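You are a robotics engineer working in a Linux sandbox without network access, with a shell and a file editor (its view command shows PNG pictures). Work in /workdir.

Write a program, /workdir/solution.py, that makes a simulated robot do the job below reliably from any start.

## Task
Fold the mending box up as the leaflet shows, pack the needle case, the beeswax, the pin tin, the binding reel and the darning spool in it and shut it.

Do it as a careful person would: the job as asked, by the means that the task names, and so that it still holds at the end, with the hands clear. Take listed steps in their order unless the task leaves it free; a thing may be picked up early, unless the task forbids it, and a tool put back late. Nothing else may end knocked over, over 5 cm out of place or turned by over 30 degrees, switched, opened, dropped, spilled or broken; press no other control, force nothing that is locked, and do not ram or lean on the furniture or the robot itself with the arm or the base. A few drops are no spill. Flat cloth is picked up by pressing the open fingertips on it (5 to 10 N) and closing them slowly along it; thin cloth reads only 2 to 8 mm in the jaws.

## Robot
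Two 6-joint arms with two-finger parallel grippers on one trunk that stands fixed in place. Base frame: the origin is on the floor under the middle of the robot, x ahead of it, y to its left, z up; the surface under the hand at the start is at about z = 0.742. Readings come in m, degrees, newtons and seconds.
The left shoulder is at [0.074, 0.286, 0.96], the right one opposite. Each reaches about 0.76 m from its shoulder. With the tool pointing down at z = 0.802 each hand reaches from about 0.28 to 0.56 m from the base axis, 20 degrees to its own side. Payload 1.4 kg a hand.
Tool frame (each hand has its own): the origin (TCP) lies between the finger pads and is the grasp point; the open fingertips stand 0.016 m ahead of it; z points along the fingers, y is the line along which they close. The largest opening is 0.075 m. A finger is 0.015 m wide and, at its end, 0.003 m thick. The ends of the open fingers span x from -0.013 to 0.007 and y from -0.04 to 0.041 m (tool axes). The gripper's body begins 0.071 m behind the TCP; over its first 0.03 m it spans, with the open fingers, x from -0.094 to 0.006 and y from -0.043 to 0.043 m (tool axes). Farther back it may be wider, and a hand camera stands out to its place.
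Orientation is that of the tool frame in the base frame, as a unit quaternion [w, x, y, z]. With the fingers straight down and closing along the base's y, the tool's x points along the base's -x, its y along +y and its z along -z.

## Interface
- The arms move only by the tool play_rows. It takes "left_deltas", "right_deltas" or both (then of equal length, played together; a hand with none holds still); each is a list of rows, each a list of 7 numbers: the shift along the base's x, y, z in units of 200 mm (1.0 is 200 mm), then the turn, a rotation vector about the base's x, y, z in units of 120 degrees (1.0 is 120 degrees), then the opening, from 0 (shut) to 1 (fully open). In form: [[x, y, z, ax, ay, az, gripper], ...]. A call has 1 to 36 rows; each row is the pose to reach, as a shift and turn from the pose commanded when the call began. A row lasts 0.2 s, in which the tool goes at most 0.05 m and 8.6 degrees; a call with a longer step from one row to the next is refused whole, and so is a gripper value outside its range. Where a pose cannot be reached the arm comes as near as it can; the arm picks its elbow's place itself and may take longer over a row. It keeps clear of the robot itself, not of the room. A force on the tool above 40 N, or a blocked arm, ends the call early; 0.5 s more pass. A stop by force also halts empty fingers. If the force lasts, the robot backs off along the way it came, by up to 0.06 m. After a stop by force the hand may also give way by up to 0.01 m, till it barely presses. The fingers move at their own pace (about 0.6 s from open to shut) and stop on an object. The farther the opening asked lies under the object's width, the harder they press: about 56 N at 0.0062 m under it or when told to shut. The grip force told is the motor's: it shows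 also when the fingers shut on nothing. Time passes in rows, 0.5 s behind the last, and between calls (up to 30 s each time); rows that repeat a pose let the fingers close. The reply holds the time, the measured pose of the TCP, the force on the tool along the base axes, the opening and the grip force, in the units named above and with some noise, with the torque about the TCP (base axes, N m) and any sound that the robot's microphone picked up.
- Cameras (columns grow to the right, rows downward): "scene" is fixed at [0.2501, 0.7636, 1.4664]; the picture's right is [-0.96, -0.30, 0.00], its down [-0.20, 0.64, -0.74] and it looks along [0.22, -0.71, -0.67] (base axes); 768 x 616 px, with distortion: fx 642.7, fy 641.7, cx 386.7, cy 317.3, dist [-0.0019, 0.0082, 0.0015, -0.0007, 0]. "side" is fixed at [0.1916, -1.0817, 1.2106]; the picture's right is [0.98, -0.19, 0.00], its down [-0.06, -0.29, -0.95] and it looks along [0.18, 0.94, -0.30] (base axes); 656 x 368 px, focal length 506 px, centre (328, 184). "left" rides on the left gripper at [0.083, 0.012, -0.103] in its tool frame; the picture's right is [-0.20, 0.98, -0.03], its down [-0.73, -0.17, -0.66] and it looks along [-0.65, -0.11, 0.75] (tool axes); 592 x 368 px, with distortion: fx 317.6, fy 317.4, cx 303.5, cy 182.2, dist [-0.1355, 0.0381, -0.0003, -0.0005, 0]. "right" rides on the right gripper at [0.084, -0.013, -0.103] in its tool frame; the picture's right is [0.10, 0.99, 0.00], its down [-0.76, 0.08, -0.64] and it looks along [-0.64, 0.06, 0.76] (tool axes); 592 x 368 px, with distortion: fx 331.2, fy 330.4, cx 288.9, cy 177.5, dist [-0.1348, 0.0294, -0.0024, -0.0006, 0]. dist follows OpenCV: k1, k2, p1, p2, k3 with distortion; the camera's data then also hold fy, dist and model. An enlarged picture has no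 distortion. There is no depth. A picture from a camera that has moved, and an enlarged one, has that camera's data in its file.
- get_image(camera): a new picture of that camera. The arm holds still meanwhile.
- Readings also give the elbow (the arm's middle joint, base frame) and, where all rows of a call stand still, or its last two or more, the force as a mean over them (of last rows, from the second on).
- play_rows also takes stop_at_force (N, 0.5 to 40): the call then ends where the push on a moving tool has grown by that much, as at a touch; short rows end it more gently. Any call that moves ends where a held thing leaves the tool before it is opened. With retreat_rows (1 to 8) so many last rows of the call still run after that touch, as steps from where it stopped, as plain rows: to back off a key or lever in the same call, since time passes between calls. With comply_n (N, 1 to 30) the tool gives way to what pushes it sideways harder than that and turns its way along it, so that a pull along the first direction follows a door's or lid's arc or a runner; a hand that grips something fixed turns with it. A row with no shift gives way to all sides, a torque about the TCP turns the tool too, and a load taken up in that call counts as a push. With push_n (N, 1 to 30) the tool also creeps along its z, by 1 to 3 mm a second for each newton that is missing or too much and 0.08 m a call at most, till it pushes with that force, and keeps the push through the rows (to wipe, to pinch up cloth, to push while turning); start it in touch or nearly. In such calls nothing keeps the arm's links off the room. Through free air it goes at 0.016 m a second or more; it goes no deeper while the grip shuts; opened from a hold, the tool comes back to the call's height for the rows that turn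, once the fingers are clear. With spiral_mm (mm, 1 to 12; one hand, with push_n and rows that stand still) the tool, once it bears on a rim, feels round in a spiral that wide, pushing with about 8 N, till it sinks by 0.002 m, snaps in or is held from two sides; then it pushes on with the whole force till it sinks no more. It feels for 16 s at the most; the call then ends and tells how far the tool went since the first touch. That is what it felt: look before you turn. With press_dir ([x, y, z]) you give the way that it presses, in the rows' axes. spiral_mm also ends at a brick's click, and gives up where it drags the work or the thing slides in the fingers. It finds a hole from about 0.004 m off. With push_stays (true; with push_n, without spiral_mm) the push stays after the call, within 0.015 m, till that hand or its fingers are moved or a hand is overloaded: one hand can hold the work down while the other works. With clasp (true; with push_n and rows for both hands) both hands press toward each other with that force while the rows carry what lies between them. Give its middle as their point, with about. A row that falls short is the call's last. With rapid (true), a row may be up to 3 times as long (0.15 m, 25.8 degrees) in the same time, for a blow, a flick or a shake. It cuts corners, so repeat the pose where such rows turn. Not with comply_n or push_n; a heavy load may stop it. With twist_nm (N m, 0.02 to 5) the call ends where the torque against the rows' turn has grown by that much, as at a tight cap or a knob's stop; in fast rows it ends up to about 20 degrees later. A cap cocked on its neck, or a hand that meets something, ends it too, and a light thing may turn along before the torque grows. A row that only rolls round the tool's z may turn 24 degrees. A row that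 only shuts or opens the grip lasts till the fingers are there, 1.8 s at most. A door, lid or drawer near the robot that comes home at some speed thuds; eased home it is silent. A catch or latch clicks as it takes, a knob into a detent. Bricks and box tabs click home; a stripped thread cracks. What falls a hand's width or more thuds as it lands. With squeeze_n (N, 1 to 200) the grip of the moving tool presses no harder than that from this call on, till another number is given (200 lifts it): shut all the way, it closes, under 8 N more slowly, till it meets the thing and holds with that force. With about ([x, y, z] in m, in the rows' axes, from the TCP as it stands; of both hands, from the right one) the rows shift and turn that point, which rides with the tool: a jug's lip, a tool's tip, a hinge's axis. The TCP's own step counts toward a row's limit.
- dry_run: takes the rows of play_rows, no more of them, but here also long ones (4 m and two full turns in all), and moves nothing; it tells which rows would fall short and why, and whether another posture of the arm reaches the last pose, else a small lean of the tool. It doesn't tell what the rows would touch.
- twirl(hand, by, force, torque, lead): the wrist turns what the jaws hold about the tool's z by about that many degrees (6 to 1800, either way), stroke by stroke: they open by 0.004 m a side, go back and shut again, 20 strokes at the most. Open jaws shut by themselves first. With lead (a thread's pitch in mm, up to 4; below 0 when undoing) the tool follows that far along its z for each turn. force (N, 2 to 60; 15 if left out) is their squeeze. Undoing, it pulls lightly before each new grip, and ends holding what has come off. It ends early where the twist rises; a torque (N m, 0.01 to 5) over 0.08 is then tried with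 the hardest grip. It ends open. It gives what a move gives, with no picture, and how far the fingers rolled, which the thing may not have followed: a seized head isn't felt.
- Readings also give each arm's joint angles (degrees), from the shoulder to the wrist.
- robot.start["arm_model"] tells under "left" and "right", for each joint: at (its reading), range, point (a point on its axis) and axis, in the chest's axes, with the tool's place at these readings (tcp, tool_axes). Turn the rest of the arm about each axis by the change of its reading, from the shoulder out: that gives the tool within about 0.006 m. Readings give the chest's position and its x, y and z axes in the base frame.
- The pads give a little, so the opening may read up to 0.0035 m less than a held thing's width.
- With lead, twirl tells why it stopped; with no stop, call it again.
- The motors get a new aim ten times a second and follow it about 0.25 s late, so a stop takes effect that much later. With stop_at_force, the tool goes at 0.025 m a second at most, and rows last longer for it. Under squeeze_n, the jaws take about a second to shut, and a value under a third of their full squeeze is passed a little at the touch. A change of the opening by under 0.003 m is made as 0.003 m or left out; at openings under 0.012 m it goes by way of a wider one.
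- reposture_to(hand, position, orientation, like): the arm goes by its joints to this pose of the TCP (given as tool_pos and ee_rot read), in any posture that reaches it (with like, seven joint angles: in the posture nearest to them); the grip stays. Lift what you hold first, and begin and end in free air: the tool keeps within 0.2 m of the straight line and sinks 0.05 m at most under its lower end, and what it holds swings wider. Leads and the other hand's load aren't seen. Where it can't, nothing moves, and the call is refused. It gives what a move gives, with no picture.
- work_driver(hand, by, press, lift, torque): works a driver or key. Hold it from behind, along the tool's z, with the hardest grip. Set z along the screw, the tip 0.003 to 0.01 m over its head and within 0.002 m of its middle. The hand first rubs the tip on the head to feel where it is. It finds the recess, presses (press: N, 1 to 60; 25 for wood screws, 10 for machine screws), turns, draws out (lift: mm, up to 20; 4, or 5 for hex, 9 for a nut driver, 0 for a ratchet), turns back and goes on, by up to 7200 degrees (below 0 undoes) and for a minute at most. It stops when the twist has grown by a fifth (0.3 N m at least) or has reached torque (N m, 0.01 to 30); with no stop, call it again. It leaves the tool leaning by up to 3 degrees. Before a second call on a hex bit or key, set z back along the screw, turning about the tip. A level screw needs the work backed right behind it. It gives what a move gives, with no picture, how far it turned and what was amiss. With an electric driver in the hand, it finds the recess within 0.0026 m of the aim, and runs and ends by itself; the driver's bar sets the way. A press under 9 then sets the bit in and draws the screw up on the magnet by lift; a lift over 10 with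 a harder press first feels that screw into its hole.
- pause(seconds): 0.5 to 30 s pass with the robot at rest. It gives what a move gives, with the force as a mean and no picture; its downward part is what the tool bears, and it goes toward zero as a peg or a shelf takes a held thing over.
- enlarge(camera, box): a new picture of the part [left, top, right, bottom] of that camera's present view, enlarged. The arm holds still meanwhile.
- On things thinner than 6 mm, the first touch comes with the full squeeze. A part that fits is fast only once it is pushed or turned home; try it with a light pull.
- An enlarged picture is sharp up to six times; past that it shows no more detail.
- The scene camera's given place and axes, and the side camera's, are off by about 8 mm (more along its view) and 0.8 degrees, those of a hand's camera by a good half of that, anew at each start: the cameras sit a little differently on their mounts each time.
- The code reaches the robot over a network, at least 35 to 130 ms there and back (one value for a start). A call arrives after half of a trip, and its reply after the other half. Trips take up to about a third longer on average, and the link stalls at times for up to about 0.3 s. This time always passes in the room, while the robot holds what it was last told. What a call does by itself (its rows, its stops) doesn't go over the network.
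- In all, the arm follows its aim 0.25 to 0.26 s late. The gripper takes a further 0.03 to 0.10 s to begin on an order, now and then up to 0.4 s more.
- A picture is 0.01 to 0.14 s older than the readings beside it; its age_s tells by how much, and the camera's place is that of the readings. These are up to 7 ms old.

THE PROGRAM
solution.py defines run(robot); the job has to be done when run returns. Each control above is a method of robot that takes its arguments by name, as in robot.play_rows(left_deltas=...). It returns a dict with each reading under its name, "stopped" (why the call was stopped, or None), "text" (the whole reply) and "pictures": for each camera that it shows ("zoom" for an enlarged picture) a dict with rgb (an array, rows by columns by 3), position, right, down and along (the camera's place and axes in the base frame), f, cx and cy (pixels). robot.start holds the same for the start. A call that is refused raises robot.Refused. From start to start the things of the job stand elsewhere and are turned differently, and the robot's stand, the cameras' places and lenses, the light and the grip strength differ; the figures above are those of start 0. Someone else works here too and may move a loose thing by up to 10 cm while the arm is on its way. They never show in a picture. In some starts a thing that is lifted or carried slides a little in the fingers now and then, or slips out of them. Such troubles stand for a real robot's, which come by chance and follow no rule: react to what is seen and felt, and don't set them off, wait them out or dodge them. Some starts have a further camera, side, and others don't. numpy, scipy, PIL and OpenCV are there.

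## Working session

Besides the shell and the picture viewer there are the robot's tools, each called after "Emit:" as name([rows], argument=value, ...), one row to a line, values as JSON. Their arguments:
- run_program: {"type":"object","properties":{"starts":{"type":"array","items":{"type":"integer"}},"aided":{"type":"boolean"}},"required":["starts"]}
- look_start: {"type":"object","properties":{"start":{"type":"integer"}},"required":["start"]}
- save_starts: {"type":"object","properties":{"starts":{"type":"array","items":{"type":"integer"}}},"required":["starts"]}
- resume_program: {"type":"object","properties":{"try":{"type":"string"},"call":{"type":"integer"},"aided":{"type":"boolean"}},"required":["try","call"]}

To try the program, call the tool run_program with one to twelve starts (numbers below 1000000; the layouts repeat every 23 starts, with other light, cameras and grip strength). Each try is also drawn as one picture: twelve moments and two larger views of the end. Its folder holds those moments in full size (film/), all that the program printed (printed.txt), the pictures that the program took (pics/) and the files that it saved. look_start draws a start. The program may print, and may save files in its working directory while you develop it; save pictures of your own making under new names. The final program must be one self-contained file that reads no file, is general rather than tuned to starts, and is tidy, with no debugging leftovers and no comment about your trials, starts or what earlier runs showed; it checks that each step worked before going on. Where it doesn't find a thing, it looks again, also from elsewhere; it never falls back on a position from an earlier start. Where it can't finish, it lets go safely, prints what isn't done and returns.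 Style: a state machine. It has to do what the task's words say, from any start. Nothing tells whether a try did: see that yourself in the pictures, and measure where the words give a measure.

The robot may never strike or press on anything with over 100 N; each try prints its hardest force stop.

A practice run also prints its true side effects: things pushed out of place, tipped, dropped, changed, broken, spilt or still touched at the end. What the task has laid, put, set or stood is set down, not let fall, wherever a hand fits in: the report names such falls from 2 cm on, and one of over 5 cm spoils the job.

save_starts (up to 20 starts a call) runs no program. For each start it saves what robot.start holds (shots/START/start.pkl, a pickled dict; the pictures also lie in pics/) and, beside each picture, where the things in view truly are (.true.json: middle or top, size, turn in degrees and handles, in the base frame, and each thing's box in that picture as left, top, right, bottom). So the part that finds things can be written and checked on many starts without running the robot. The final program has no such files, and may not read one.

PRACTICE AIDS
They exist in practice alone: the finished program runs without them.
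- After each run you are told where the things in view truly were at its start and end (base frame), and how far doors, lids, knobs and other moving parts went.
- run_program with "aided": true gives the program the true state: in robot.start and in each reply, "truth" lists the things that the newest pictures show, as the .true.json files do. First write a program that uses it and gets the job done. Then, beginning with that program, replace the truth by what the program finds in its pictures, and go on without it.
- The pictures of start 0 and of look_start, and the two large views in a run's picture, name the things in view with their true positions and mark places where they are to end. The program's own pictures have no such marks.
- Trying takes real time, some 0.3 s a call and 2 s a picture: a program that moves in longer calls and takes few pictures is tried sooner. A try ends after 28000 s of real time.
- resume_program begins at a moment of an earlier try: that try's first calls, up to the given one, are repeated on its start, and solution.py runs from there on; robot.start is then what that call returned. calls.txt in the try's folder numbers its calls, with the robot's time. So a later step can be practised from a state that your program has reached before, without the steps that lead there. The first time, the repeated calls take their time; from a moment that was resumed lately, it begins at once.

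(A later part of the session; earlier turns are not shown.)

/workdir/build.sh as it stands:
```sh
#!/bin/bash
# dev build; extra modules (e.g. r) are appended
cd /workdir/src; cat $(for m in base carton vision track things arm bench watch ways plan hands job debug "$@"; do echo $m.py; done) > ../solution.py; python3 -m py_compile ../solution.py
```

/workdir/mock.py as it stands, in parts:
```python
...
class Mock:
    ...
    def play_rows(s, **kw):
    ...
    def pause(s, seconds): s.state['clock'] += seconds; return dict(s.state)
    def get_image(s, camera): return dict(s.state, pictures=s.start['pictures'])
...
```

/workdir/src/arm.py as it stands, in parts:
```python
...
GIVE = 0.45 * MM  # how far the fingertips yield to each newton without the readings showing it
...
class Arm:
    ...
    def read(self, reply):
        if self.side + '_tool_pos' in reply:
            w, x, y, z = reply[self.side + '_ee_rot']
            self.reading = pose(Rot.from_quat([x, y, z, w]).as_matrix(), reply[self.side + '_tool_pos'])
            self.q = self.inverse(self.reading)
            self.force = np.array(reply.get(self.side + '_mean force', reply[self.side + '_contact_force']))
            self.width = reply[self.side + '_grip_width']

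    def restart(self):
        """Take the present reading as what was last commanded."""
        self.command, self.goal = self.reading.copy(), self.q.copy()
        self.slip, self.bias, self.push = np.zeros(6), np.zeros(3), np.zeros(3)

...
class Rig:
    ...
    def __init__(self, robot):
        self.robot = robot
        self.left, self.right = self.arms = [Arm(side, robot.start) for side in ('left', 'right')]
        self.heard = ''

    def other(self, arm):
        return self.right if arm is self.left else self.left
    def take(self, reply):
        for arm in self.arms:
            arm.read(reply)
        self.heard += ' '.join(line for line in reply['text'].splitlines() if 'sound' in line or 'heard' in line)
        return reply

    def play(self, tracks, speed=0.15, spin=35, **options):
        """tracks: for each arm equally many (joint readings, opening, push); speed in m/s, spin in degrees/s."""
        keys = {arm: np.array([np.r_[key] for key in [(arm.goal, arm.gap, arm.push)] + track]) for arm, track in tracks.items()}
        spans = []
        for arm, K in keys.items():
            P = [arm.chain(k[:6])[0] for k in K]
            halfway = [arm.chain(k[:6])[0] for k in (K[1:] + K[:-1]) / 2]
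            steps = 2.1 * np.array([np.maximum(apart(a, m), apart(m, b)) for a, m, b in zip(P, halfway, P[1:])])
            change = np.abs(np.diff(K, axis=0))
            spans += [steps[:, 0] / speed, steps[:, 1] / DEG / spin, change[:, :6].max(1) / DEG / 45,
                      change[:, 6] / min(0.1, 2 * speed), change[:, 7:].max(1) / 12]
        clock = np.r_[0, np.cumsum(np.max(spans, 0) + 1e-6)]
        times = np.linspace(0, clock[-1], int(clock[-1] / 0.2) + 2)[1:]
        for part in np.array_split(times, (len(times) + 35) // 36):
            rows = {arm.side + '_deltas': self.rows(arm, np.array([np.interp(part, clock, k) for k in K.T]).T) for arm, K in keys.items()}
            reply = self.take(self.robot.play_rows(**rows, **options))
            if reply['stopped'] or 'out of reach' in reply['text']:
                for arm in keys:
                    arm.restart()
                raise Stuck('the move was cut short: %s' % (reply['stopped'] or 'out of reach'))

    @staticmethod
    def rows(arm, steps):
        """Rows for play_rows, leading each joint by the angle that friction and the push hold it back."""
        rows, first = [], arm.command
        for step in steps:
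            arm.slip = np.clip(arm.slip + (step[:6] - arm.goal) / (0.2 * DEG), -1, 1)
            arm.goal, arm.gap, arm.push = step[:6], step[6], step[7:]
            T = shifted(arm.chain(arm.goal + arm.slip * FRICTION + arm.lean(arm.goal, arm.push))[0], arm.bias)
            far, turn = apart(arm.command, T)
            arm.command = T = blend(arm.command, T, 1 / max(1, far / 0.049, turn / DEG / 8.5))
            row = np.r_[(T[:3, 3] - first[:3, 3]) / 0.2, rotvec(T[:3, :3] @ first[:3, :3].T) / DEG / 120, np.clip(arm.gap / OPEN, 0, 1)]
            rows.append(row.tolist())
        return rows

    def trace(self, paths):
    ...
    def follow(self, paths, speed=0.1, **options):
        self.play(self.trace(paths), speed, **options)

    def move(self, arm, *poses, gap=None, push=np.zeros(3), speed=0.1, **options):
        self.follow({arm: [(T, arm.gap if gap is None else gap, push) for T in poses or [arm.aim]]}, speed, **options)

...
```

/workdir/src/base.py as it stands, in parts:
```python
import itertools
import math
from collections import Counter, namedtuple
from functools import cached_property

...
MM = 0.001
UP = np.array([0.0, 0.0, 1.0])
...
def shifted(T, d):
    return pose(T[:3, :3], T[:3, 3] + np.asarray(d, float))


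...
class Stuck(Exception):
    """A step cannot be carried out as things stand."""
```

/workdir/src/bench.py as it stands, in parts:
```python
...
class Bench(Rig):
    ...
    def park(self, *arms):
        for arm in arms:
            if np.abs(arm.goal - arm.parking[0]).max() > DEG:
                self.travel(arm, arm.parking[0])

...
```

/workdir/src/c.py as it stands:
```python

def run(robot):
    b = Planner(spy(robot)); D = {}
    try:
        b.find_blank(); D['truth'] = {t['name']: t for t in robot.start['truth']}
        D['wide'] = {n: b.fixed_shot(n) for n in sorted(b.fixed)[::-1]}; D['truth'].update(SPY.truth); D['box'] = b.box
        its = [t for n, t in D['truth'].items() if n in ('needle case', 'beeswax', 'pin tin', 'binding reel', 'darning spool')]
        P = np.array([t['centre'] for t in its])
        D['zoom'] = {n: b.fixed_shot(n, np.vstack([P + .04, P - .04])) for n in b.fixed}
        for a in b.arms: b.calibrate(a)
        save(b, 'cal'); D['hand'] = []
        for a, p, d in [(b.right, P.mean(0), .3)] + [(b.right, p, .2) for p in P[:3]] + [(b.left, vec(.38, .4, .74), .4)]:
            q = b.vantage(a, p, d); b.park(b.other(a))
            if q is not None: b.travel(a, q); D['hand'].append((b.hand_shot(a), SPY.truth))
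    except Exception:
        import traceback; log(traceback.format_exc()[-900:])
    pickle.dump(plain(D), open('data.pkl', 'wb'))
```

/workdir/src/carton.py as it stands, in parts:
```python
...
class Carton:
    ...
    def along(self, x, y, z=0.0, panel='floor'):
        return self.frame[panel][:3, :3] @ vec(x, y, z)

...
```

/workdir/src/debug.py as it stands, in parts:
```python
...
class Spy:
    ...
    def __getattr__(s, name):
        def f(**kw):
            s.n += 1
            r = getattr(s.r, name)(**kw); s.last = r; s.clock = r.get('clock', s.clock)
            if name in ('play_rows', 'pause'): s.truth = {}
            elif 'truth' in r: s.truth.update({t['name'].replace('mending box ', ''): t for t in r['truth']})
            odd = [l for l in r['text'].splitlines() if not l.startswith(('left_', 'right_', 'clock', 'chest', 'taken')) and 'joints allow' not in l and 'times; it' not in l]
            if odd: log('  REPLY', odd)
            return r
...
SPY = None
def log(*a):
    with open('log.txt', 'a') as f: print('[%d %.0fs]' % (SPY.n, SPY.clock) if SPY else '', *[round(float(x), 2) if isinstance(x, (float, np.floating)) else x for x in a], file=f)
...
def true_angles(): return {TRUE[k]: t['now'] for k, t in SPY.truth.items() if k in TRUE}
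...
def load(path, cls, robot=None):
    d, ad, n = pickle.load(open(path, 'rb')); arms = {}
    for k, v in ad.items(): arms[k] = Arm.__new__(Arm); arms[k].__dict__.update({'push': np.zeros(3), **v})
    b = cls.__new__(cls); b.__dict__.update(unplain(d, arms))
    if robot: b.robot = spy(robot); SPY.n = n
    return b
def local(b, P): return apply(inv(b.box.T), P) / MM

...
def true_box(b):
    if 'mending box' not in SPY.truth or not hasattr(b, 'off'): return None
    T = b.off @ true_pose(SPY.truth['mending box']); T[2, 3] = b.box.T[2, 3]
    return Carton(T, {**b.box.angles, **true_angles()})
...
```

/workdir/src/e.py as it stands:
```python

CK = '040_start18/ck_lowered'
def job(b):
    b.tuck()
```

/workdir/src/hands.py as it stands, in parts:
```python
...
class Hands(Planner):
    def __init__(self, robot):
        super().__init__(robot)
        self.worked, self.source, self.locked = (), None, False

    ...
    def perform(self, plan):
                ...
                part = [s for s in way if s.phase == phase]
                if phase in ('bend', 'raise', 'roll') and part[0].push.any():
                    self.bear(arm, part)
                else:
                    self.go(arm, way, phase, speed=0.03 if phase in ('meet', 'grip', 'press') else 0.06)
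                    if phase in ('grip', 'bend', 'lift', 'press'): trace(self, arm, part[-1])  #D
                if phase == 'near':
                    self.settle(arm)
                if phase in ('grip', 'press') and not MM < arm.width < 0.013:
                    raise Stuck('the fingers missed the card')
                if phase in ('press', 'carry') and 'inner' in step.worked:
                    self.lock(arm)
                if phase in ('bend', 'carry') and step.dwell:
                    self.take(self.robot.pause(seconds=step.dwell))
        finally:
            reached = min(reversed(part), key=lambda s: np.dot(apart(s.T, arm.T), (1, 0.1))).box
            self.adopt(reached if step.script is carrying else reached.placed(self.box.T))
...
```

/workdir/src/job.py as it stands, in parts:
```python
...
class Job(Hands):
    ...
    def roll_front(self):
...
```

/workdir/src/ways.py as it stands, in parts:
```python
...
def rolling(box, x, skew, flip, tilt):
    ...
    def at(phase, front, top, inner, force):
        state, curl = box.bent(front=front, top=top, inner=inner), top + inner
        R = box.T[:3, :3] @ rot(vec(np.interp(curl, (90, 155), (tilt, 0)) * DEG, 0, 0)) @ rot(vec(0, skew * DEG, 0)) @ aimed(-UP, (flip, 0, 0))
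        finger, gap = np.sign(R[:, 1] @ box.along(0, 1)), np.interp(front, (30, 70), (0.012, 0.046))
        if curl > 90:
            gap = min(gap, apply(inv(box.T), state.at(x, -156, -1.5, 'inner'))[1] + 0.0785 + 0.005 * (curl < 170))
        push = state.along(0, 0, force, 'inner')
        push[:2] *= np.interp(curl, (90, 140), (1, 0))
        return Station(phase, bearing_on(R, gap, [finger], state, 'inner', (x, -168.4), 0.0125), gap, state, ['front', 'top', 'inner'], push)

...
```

```bash
cd /workdir; rm -f src/c.py src/e.py src/x.py src/steps0.py
cat > src/r.py <<'E'

def show(b, arm, what):
    b.robot.get_image(camera='scene')
    log('    ', what, 'tip', local(b, arm.tip), 'w %.1f' % (arm.width / MM), 'G', SPY.last.get(arm.side + '_grasp_force'), {k: v for k, v in true_angles().items() if k in ('front', 'top', 'inner')})
class Exp(Job):
    def lock(self, arm):
        for i in range(3):
            self.take(self.robot.pause(seconds=1)); show(self, arm, 'wait')
        for attempt in range(2):
            self.move(arm, squeeze_n=10); show(self, arm, 'light')
            high = arm.aim
            for force in (10, 16, 22):
                self.move(arm, shifted(arm.aim, -MM * UP), push=-force * UP)
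                self.take(self.robot.pause(seconds=1)); show(self, arm, 'down %d' % force)
                if 'click' in self.heard: break
            if 'click' in self.heard: break
            self.move(arm, shifted(arm.aim, -8 * MM * UP), squeeze_n=200); self.take(self.robot.pause(seconds=1.5)); show(self, arm, 'low pinch')
            self.move(arm, squeeze_n=6)
            self.move(arm, high, push=10 * UP); self.take(self.robot.pause(seconds=1)); show(self, arm, 'up')
            self.move(arm, squeeze_n=200); self.take(self.robot.pause(seconds=1)); show(self, arm, 'high pinch')
        self.move(arm)
        self.move(arm, gap=0.014, speed=0.003)
        self.move(arm, squeeze_n=200)
def run(robot):
    b = load(CK, Exp, robot)
    b.roll_front()
E
sed -i "s/if phase in ('grip', 'press') and not MM < arm.width < 0.013:/if phase == 'grip' and not MM < arm.width < 0.013:/" src/hands.py
echo "CK='/workdir/runs/044_start95/ck_lock_front.pkl'" > src/k.py; ./build.sh r k
```

```text
(no output)
```

Emit:
resume_program(try="044_start95", call=443, aided=true)

```text
start 95: the program ran to its end; ended at 893 s after 119 calls; force stops 0; side effects: none; picture: runs/045_start95/film.png
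truly, at the start (base frame, m): mending box middle [0.521, 0.168, 0.736], turned 2.0 degrees; needle case middle [0.527, -0.095, 0.752], turned 167.0 degrees; mending box inside top [0.521, 0.17, 0.737], turned 2.0 degrees; beeswax middle [0.573, -0.188, 0.754], turned -68.0 degrees; pin tin middle [0.375, -0.163, 0.754], turned -6.0 degrees; binding reel middle [0.472, -0.232, 0.753], turned 135.0 degrees; darning spool middle [0.439, -0.115, 0.759], turned -66.0 degrees; mending box left front ear middle [0.412, 0.063, 0.736], turned to -0.0 degrees (shut 90.0, open 0.0); mending box left side middle [0.407, 0.164, 0.736], turned to 0.0 degrees (shut 90.0, open 0.0); mending box left back ear middle [0.404, 0.261, 0.736], turned to 0.0 degrees (shut 90.0, open 0.0); mending box front wall middle [0.525, 0.07, 0.736], turned to -0.0 degrees (shut 90.0, open 0.0); mending box wall top middle [0.526, 0.045, 0.736], turned to -0.0 degrees (shut 90.0, open 0.0); mending box inner wall middle [0.526, 0.021, 0.736], turned to 0.0 degrees (shut 90.0, open 0.0); mending box left lid wing middle [0.41, 0.358, 0.736], turned to 0.0 degrees (shut 90.0, open 0.0); mending box back wall middle [0.517, 0.266, 0.736], turned to -0.0 degrees (shut 90.0, open 0.0); notions board middle [0.486, -0.16, 0.739], turned 91.0 degrees
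truly, at the end (base frame, m): mending box middle [0.424, 0.156, 0.736], turned -29.0 degrees; needle case middle [0.527, -0.095, 0.752], turned 167.0 degrees; mending box inside top [0.425, 0.157, 0.737], turned -29.0 degrees; beeswax middle [0.573, -0.188, 0.754], turned -68.0 degrees; pin tin middle [0.375, -0.163, 0.754], turned -6.0 degrees; binding reel middle [0.472, -0.232, 0.753], turned 135.0 degrees; darning spool middle [0.439, -0.115, 0.759], turned -66.0 degrees; mending box left side middle [0.342, 0.201, 0.757], turned to 85.9 degrees (shut 90.0, open 0.0); mending box left front ear middle [0.33, 0.123, 0.759], turned to 87.6 degrees (shut 90.0, open 0.0); mending box inner wall middle [0.385, 0.086, 0.78], turned to 64.2 degrees (shut 90.0, open 0.0); mending box wall top middle [0.375, 0.067, 0.773], turned to 53.5 degrees (shut 90.0, open 0.0); mending box front wall middle [0.38, 0.077, 0.753], turned to 52.4 degrees (shut 90.0, open 0.0); mending box left back ear middle [0.399, 0.253, 0.759], turned to 89.4 degrees (shut 90.0, open 0.0); mending box right front ear middle [0.446, 0.059, 0.759], turned to 87.7 degrees (shut 90.0, open 0.0); mending box back wall middle [0.471, 0.242, 0.736], turned to -0.0 degrees (shut 90.0, open 0.0); mending box right side middle [0.505, 0.111, 0.757], turned to 85.9 degrees (shut 90.0, open 0.0)
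truly, parts that move: mending box left front ear turns from 90 (shut) to 0 (open) degrees: -0 at the start, -12.5 to 153.9 on the way, 87.6 at the end; mending box left side turns from 90 (shut) to 0 (open) degrees: 0 at the start, 0 to 142 on the way, 85.9 at the end; mending box left back ear turns from 90 (shut) to 0 (open) degrees: 0 at the start, -9.7 to 150.9 on the way, 89.4 at the end; mending box front wall turns from 90 (shut) to 0 (open) degrees: -0 at the start, -0.1 to 91.2 on the way, 52.4 at the end; mending box wall top turns from 90 (shut) to 0 (open) degrees: -0 at the start, -0 to 97.9 on the way, 53.5 at the end; mending box inner wall turns from 90 (shut) to 0 (open) degrees: 0 at the start, 0 to 110.7 on the way, 64.2 at the end; mending box left lid wing turns from 90 (shut) to 0 (open) degrees: 0 at the start, 0 to 1.5 on the way, 1.3 at the end; mending box back wall turns from 90 (shut) to 0 (open) degrees: -0 at the start, -1.2 to 2.9 on the way, -0 at the end
```

```bash
cd /workdir; cut -c1-200 runs/045_start95/log.txt | sed -n '12,45p'
```

```text
[479 788s]     . roll err [  1.79 -13.05 -11.85] F 8.3 w 42.4 front=91/91 inner=40/13 sideL=90/85 top=98/90
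[481 789s]     . roll err [ 1.38 -6.75 -6.13] F 5.6 w 39.7 front=90/90 inner=36/25 sideL=90/85 top=97/92
[483 790s]     . roll err [1.56 0.68 0.08] F 3.1 w 36.7 front=90/90 inner=31/38 sideL=90/85 top=96/92
[488 794s]     . roll err [1.42 3.2  1.8 ] F 4.8 w 33.0 front=89/90 inner=37/50 sideL=90/85 top=97/92
[490 795s]     . roll err [2.71 1.64 1.2 ] F 4.2 w 26.2 front=89/90 inner=49/62 sideL=90/85 top=98/92
[493 796s]     . roll err [1.27 2.1  2.82] F 4.0 w 21.0 front=89/90 inner=60/74 sideL=90/85 top=98/92
[495 798s]     . press err [3.02 3.02 3.1 ] F 0.0 w 17.2 front=90/90 inner=80/90 top=82/90
[497 800s]      wait tip [ -3.15 -70.45  16.94] w 16.8 G None {'inner': 82.0, 'top': 81.0, 'front': 90.4}
[499 801s]      wait tip [ -3.11 -70.54  16.95] w 16.6 G None {'inner': 84.1, 'top': 79.6, 'front': 90.5}
[501 803s]      wait tip [ -3.15 -70.67  17.05] w 16.2 G None {'inner': 85.9, 'top': 78.5, 'front': 90.6}
[503 804s]      light tip [ -3.26 -71.17  17.07] w 16.4 G None {'inner': 86.4, 'top': 78.4, 'front': 90.2}
[506 807s]      down 10 tip [ -4.67 -72.18  14.59] w 16.2 G None {'inner': 86.6, 'top': 79.1, 'front': 89.4}
[509 810s]      down 16 tip [ -5.26 -72.68  13.11] w 16.2 G None {'inner': 86.5, 'top': 79.3, 'front': 89.2}
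[512 813s]      down 22 tip [ -6.03 -73.65  10.84] w 16.4 G None {'inner': 86.7, 'front': 89.0, 'top': 79.4}
[515 818s]      low pinch tip [ -3.39 -74.27  15.11] w 8.6 G None {'inner': 109.5, 'front': 90.0, 'top': 70.6}
[519 822s]      up tip [ -2.01 -72.95  19.97] w 8.6 G None {'inner': 110.3, 'front': 90.0, 'top': 69.8}
[522 825s]      high pinch tip [ -3.34 -74.43  16.22] w 8.6 G None {'inner': 109.6, 'front': 90.2, 'top': 70.5}
[524 826s]      light tip [ -3.34 -74.43  16.22] w 8.6 G None {'inner': 109.6, 'front': 90.2, 'top': 70.5}
[527 829s]      down 10 tip [ -4.62 -75.19  13.67] w 8.6 G None {'inner': 109.4, 'front': 90.2, 'top': 70.7}
[530 832s]      down 16 tip [ -5.35 -75.75  12.08] w 8.6 G None {'inner': 109.3, 'front': 90.1, 'top': 70.9}
[533 835s]      down 22 tip [ -5.35 -76.2   10.59] w 8.6 G None {'inner': 109.2, 'front': 89.9, 'top': 70.9}
[536 840s]      low pinch tip [ -3.8  -73.93  15.3 ] w 8.6 G None {'inner': 109.2, 'front': 90.0, 'top': 71.0}
[540 844s]      up tip [ -1.68 -72.94  21.08] w 8.6 G None {'inner': 110.7, 'front': 90.0, 'top': 69.3}
[543 847s]      high pinch tip [ -3.34 -74.23  16.12] w 8.6 G None {'inner': 109.3, 'front': 90.2, 'top': 70.8}
[554 869s]   survey (0.422 0.158 -29) front=48 inner=49 930 0.91 inner ERR 0.8mm 0.1 
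[556 874s]   survey (0.422 0.158 -29) front=48 inner=51 1025 0.90 inner ERR 0.8mm 0.1 inner-13 top+15 front-4
[559 883s]   survey (0.422 0.157 -29) front=50 inner=56 1223 0.86 inner ERR 0.9mm 0.1 top+10 inner-8
[562 893s]   survey (0.422 0.158 -29) front=50 inner=55 1486 0.86 ERR 1.1mm 0.1 inner-9 top+10
```

```bash
cd /workdir; cat > src/r.py <<'E'

def show(b, arm, what):
    G = SPY.last.get(arm.side + '_grasp_force')
    b.robot.get_image(camera='scene')
    t = true_box(b)
    log('    ', what, 'tip', local(b, arm.tip), 'w %.1f' % (arm.width / MM), 'G', G, 'F', arm.force @ b.box.T[:3, :3], {k: v for k, v in true_angles().items() if k in ('front', 'top', 'inner')}, t and local(b, t.T[:3, 3]))
class Exp(Job):
    def lock(self, arm):
        other, out, T = self.other(arm), self.box.along(0, -1), arm.aim
        pin = other.push
        def strain(gap, outward, down, **o):
            push = outward * out - down * UP
            self.follow({arm: [(shifted(T, GIVE * push), gap, push)], other: [(other.aim, 0.0, pin - 0.5 * outward * out)]}, **o)
            self.take(self.robot.pause(seconds=.6)); show(self, arm, 'strain %g %g %g' % (gap, outward, down))
        strain(0, 0, 0)
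        for down in (0, -10, 12, -10, 12):
            if arm.width < 0.011: break
            strain(0, 16, down)
        strain(0, 12, 4)
        strain(0.015, 12, 4)
        for force in (10, 15, 20, 25):
            if 'click' in self.heard: break
            strain(0.015, max(12, force - 2), force)
        strain(0.015, 0, 0)
    def survey(self, *a): self.park(*self.arms); show(self, self.left, 'end')
def run(robot):
    b = load(CK, Exp, robot)
    b.roll_front()
E
python3 - <<'E'
import re
p='/workdir/src/ways.py'; s=open(p).read()
s=s.replace("(x, -168.4), 0.0125), gap","(x, -168.4), np.interp(curl, (120, 160), (0.0125, 0.007))), gap")
open(p,'w').write(s)
E
./build.sh r k
```

```text
(no output)
```

Emit:
resume_program(try="044_start95", call=443, aided=true)

```text
start 95: the program crashed; ended at 788 s after 40 calls; force stops 0; side effects: pb box is still touched; pb box front is still touched; pb box inner is still touched; picture: runs/046_start95/film.png
truly, at the start (base frame, m): mending box middle [0.521, 0.168, 0.736], turned 2.0 degrees; needle case middle [0.527, -0.095, 0.752], turned 167.0 degrees; mending box inside top [0.521, 0.17, 0.737], turned 2.0 degrees; beeswax middle [0.573, -0.188, 0.754], turned -68.0 degrees; pin tin middle [0.375, -0.163, 0.754], turned -6.0 degrees; binding reel middle [0.472, -0.232, 0.753], turned 135.0 degrees; darning spool middle [0.439, -0.115, 0.759], turned -66.0 degrees; mending box left front ear middle [0.412, 0.063, 0.736], turned to -0.0 degrees (shut 90.0, open 0.0); mending box left side middle [0.407, 0.164, 0.736], turned to 0.0 degrees (shut 90.0, open 0.0); mending box left back ear middle [0.404, 0.261, 0.736], turned to 0.0 degrees (shut 90.0, open 0.0); mending box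 front wall middle [0.525, 0.07, 0.736], turned to -0.0 degrees (shut 90.0, open 0.0); mending box wall top middle [0.526, 0.045, 0.736], turned to -0.0 degrees (shut 90.0, open 0.0); mending box inner wall middle [0.526, 0.021, 0.736], turned to 0.0 degrees (shut 90.0, open 0.0); mending box left lid wing middle [0.41, 0.358, 0.736], turned to 0.0 degrees (shut 90.0, open 0.0); mending box back wall middle [0.517, 0.266, 0.736], turned to -0.0 degrees (shut 90.0, open 0.0); notions board middle [0.486, -0.16, 0.739], turned 91.0 degrees
truly, at the end (base frame, m): mending box middle [0.424, 0.156, 0.736], turned -29.0 degrees; needle case middle [0.527, -0.095, 0.752], turned 167.0 degrees; mending box inside top [0.424, 0.157, 0.738], turned -29.0 degrees; beeswax middle [0.573, -0.188, 0.754], turned -68.0 degrees; pin tin middle [0.375, -0.163, 0.754], turned -6.0 degrees; binding reel middle [0.472, -0.232, 0.753], turned 135.0 degrees; darning spool middle [0.439, -0.115, 0.759], turned -66.0 degrees; mending box inner wall middle [0.396, 0.105, 0.762], turned to 46.0 degrees (shut 90.0, open 0.0); mending box wall top middle [0.388, 0.091, 0.779], turned to 97.3 degrees (shut 90.0, open 0.0); mending box front wall middle [0.386, 0.088, 0.758], turned to 88.2 degrees (shut 90.0, open 0.0); mending box left front ear middle [0.332, 0.123, 0.758], turned to 89.6 degrees (shut 90.0, open 0.0); mending box left back ear middle [0.4, 0.253, 0.757], turned to 89.4 degrees (shut 90.0, open 0.0); mending box back wall middle [0.471, 0.242, 0.736], turned to 0.2 degrees (shut 90.0, open 0.0); mending box left side middle [0.343, 0.2, 0.758], turned to 90.0 degrees (shut 90.0, open 0.0); mending box right front ear middle [0.445, 0.061, 0.758], turned to 89.5 degrees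 (shut 90.0, open 0.0); mending box right back ear middle [0.518, 0.188, 0.757], turned to 89.4 degrees (shut 90.0, open 0.0)
truly, parts that move: mending box left front ear turns from 90 (shut) to 0 (open) degrees: -0 at the start, -0 to 99.8 on the way, 89.6 at the end; mending box left side turns from 90 (shut) to 0 (open) degrees: 0 at the start, 0 to 90.3 on the way, 90 at the end; mending box left back ear turns from 90 (shut) to 0 (open) degrees: 0 at the start, 0 to 89.4 on the way, 89.4 at the end; mending box front wall turns from 90 (shut) to 0 (open) degrees: -0 at the start, -0 to 91.2 on the way, 88.2 at the end; mending box wall top turns from 90 (shut) to 0 (open) degrees: -0 at the start, -0 to 97.9 on the way, 97.3 at the end; mending box inner wall turns from 90 (shut) to 0 (open) degrees: 0 at the start, 0 to 46 on the way, 46 at the end; mending box left lid wing turns from 90 (shut) to 0 (open) degrees: 0 at the start, 0 to 1.4 on the way, 1.4 at the end; mending box back wall turns from 90 (shut) to 0 (open) degrees: -0 at the start, -0 to 0.2 on the way, 0.2 at the end
Traceback (most recent call last):
  File "solution.py", line 2245, in run
    b.roll_front()
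    ~~~~~~~~~~~~^^
  File "solution.py", line 2084, in roll_front
    self.work([Step(rolling, options, worked, pin=(25, list(itertools.product((-50, -25, 0, 25, 50), (10, 35)))))])
    ~~~~~~~~~^^^^^^^^^^^^^^^^^^^^^^^^^^^^^^^^^^^^^^^^^^^^^^^^^^^^^^^^^^^^^^^^^^^^^^^^^^^^^^^^^^^^^^^^^^^^^^^^^^^^^^
  File "solution.py", line 1773, in work
    self.perform(plan)
    ~~~~~~~~~~~~^^^^^^
  File "solution.py", line 1826, in perform
    self.bear(arm, part)
    ~~~~~~~~~^^^^^^^^^^^
  File "solution.py", line 1794, in bear
    self.move(arm, shifted(s.T, GIVE * force * way), gap=s.gap, push=force * way, speed=0.04)
    ~~~~~~~~~^^^^^^^^^^^^^^^^^^^^^^^^^^^^^^^^^^^^^^^^^^^^^^^^^^^^^^^^^^^^^^^^^^^^^^^^^^^^^^^^
  File "solution.py", line 892, in move
    self.follow({arm: [(T, arm.gap if gap is None else gap, push) for T in poses or [arm.aim]]}, speed, **options)
    ~~~~~~~~~~~^^^^^^^^^^^^^^^^^^^^^^^^^^^^^^^^^^^^^^^^^^^^^^^^^^^^^^^^^^^^^^^^^^^^^^^^^^^^^^^^^^^^^^^^^^^^^^^^^^^
  File "solution.py", line 889, in follow
    self.play(self.trace(paths), speed, **options)
    ~~~~~~~~~^^^^^^^^^^^^^^^^^^^^^^^^^^^^^^^^^^^^^
  File "solution.py", line 856, in play
    raise Stuck('the move was cut short: %s' % (reply['stopped'] or 'out of reach'))
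<run_path>.Stuck: the move was cut short: stopped in row 2 (right hand): the held thing left the tool; the commanded pose is now the measured one
```

```bash
cd /workdir; cut -c1-200 runs/046_start95/log.txt | sed -n '14,45p'
```

```text
[480 785s]     . roll err [-1.88 -0.32 -0.87] F 2.7 w 39.1 front=88/90 inner=33/38 sideL=90/85 top=96/92
[482 786s]     . roll err [-3.43  0.97  2.8 ] F 1.5 w 32.5 front=88/90 inner=39/50 sideL=90/85 top=97/92
[483 788s]   REPLY ['stopped in row 2 (right hand): the held thing left the tool; the commanded pose is now the measured one']
```

```bash
cd /workdir; python3 - <<'E'
p='/workdir/src/arm.py'; s=open(p).read()
old=s[s.index("        times = np.linspace(0, clock[-1]"):s.index("    @staticmethod\n    def rows")]
new='''        times = np.linspace(0, clock[-1], int(clock[-1] / 0.2) + 2)[1:]
        for part in np.array_split(times, (len(times) + 33) // 34):
            self.send({arm: np.array([np.interp(part, clock, k) for k in K.T]).T for arm, K in keys.items()}, options)

    def send(self, steps, options):
        """Play the steps. Card that parts from a finger ends a call, which is no reason not to go on."""
        for _ in range(5):
            reply = self.take(self.robot.play_rows(**{arm.side + '_deltas': self.rows(arm, S) for arm, S in steps.items()}, **options))
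            why = reply['stopped'] or 'out of reach' * ('out of reach' in reply['text'])
            if not why:
                return
            parted = re.search(r'row (\\d+).*held thing', why)
            if self.source or not parted:
                break
            for arm in self.arms:
                S = steps.get(arm, np.r_[arm.goal, arm.gap, arm.push][None])
                arm.command, steps[arm] = arm.reading.copy(), np.vstack([S[int(parted[1]):], S[-1], S[-1]])
                log('   parted', arm.side, arm.force, arm.push)  #D
        for arm in self.arms:
            arm.restart()
        raise Stuck('the move was cut short: %s' % why)

'''
s=s.replace(old,new).replace("        self.heard = ''\n","        self.heard = ''\n        self.source = None  # while an item is held: the arm, and the way by which it was picked up\n")
open(p,'w').write(s)
p='/workdir/src/base.py'; s=open(p).read()
s=s.replace("import math\n","import math\nimport re\n"); open(p,'w').write(s)
p='/workdir/src/hands.py'; s=open(p).read()
s=s.replace("self.worked, self.source, self.locked = (), None, False","self.worked, self.locked = (), False"); open(p,'w').write(s)
p='/workdir/src/debug.py'; s=open(p).read()
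s=s.replace("('left_', 'right_', 'clock', 'chest', 'taken')","('left_', 'right_', 'clock', 'chest', 'taken', 'stops so far')"); open(p,'w').write(s)
E
./build.sh r k
```

```text
(no output)
```

Emit:
resume_program(try="044_start95", call=443, aided=true)

```text
start 95: the program ran to its end; ended at 825 s after 75 calls; force stops 0; side effects: none; picture: runs/047_start95/film.png
truly, at the start (base frame, m): mending box middle [0.521, 0.168, 0.736], turned 2.0 degrees; needle case middle [0.527, -0.095, 0.752], turned 167.0 degrees; mending box inside top [0.521, 0.17, 0.737], turned 2.0 degrees; beeswax middle [0.573, -0.188, 0.754], turned -68.0 degrees; pin tin middle [0.375, -0.163, 0.754], turned -6.0 degrees; binding reel middle [0.472, -0.232, 0.753], turned 135.0 degrees; darning spool middle [0.439, -0.115, 0.759], turned -66.0 degrees; mending box left front ear middle [0.412, 0.063, 0.736], turned to -0.0 degrees (shut 90.0, open 0.0); mending box left side middle [0.407, 0.164, 0.736], turned to 0.0 degrees (shut 90.0, open 0.0); mending box left back ear middle [0.404, 0.261, 0.736], turned to 0.0 degrees (shut 90.0, open 0.0); mending box front wall middle [0.525, 0.07, 0.736], turned to -0.0 degrees (shut 90.0, open 0.0); mending box wall top middle [0.526, 0.045, 0.736], turned to -0.0 degrees (shut 90.0, open 0.0); mending box inner wall middle [0.526, 0.021, 0.736], turned to 0.0 degrees (shut 90.0, open 0.0); mending box left lid wing middle [0.41, 0.358, 0.736], turned to 0.0 degrees (shut 90.0, open 0.0); mending box back wall middle [0.517, 0.266, 0.736], turned to -0.0 degrees (shut 90.0, open 0.0); notions board middle [0.486, -0.16, 0.739], turned 91.0 degrees
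truly, at the end (base frame, m): mending box middle [0.425, 0.159, 0.736], turned -29.0 degrees; needle case middle [0.527, -0.095, 0.752], turned 167.0 degrees; mending box inside top [0.426, 0.161, 0.737], turned -29.0 degrees; beeswax middle [0.573, -0.188, 0.754], turned -68.0 degrees; pin tin middle [0.375, -0.163, 0.754], turned -6.0 degrees; binding reel middle [0.472, -0.232, 0.753], turned 135.0 degrees; darning spool middle [0.439, -0.115, 0.759], turned -66.0 degrees; mending box left lid wing middle [0.428, 0.379, 0.736], turned to 1.3 degrees (shut 90.0, open 0.0); mending box left back ear middle [0.401, 0.256, 0.758], turned to 89.3 degrees (shut 90.0, open 0.0); mending box left side middle [0.344, 0.204, 0.757], turned to 88.6 degrees (shut 90.0, open 0.0)
truly, parts that move: mending box left front ear turns from 90 (shut) to 0 (open) degrees: -0 at the start, -0 to 99.7 on the way, 89.5 at the end; mending box left side turns from 90 (shut) to 0 (open) degrees: 0 at the start, 0 to 90.5 on the way, 88.6 at the end; mending box left back ear turns from 90 (shut) to 0 (open) degrees: 0 at the start, 0 to 89.4 on the way, 89.3 at the end; mending box front wall turns from 90 (shut) to 0 (open) degrees: -0 at the start, -0 to 91.1 on the way, 89.4 at the end; mending box wall top turns from 90 (shut) to 0 (open) degrees: -0 at the start, -0 to 98.4 on the way, 80.2 at the end; mending box inner wall turns from 90 (shut) to 0 (open) degrees: 0 at the start, 0 to 110.6 on the way, 98.7 at the end; mending box left lid wing turns from 90 (shut) to 0 (open) degrees: 0 at the start, 0 to 1.4 on the way, 1.3 at the end; mending box back wall turns from 90 (shut) to 0 (open) degrees: -0 at the start, -0 to 1.9 on the way, 0 at the end
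```

```bash
cd /workdir; cut -c1-220 runs/047_start95/log.txt | sed -n '3,45p'
```

```text
[457 771s]     . raise err [ 1.62 -5.45  0.86] F 2.0 w 12.6 inner=1/6 top=1/9
[459 773s]     . raise err [1.76 7.93 7.12] F 2.7 w 25.8 front=56/47
[462 775s]     . raise err [ 0.9  -0.64  1.22] F 2.6 w 44.1 front=71/68
[464 776s]     . raise err [0.55 0.01 1.25] F 2.8 w 44.1 front=91/90 inner=7/6 top=8/9
[466 777s]     . roll err [0.89 0.17 1.11] F 5.0 w 44.1 earL=97/89 front=91/91 inner=12/13 top=18/15
[468 778s]     . roll err [ 0.72 -0.98  1.24] F 5.1 w 44.1 earL=98/89 earR=101/88 front=91/91 inner=12/13 top=31/30
[470 780s]     . roll err [ 5.18 -0.18 -0.31] F 5.4 w 44.3 earL=99/89 earR=101/88 front=91/91 inner=12/13 top=50/45
[472 780s]     . roll err [ 1.88 -3.47 -2.48] F 5.4 w 44.3 earL=99/89 earR=101/88 front=91/91 inner=12/13 top=66/60
[474 782s]     . roll err [ 0.06 -4.41  2.24] F 5.1 w 44.3 earL=100/89 earR=101/88 front=91/91 inner=16/13 top=70/75
[478 784s]     . roll err [ -0.59 -12.58 -11.85] F 8.2 w 44.5 earL=93/89 earR=93/88 front=91/91 inner=37/13 sideL=90/85 top=98/90
[480 785s]     . roll err [ 4.06 -6.53 -6.48] F 5.5 w 41.8 earR=92/88 front=91/90 inner=35/25 sideL=90/85 top=98/92
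[482 786s]     . roll err [ 1.1  -0.08 -0.15] F 2.9 w 38.9 front=90/90 inner=30/38 sideL=90/85 top=97/92
[487 790s]     . roll err [4.49 1.6  2.77] F 4.9 w 33.0 front=91/90 inner=36/50 sideL=90/85 top=98/92
[490 792s]     . roll err [0.42 2.04 2.83] F 5.4 w 27.3 front=91/90 inner=49/62 sideL=90/85 top=98/92
[491 793s]   REPLY ['stopped in row 1 (right hand): the held thing left the tool; the commanded pose is now the measured one']
[491 793s]    parted left [-0.2  0.2  1.1] [  0.   0. -25.]
[491 793s]    parted right [-5.4 -5.1  0.1] [ 0.    0.   -4.87]
[492 794s]   REPLY ['stopped in row 2 (right hand): the held thing left the tool; the commanded pose is now the measured one']
[492 794s]    parted left [ 1.3 -0.5  0.1] [  0.   0. -25.]
[492 794s]    parted right [-3.  -4.3  0.9] [ 0.    0.   -4.87]
[494 796s]     . roll err [ 1.24  5.94 -0.94] F 4.9 w 22.5 front=88/90 inner=68/74 sideL=89/85 top=92/92
[496 797s]     . press err [10.83  3.36 -0.13] F 0.0 w 8.6 front=90/90 inner=110/90 top=70/90
[499 799s]      strain 0 0 0 tip [-25.91 -69.84   8.01] w 8.6 G 58.3 F [3.76 3.3  1.99] {'front': 89.9, 'inner': 109.8, 'top': 70.4} [-1.32  4.21  0.  ]
[502 802s]      strain 0 12 4 tip [-27.6  -75.45   5.48] w 8.6 G 57.6 F [ 3.14 12.33  5.81] {'front': 89.9, 'inner': 110.5, 'top': 69.7} [-1.32  4.21  0.  ]
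[505 804s]      strain 0.015 12 4 tip [-27.66 -78.93   3.12] w 15.8 G 6.1 F [ 2.1  10.49  5.01] {'front': 89.6, 'inner': 101.9, 'top': 78.5} [-0.83  3.34  0.  ]
[506 805s]   REPLY ['heard: click, click']
[508 806s]      strain 0.015 12 10 tip [-28.19 -81.26  -3.26] w 15.8 G 5.5 F [ 1.34 10.32 11.65] {'front': 89.5, 'inner': 100.1, 'top': 80.3} [-0.83  3.34  0.  ]
[511 809s]      strain 0.015 0 0 tip [-34.74 -72.78   2.39] w 14.7 G 0.1 F [-0.17 -3.21  0.81] {'front': 89.4, 'inner': 98.7, 'top': 80.2} [-0.83  3.34  0.  ]
[518 825s]      end tip [-393.84  156.83  273.32] w 0.0 G 44.4 F [0.3  2.12 2.2 ] {} [-0.83  3.34  0.  ]
```

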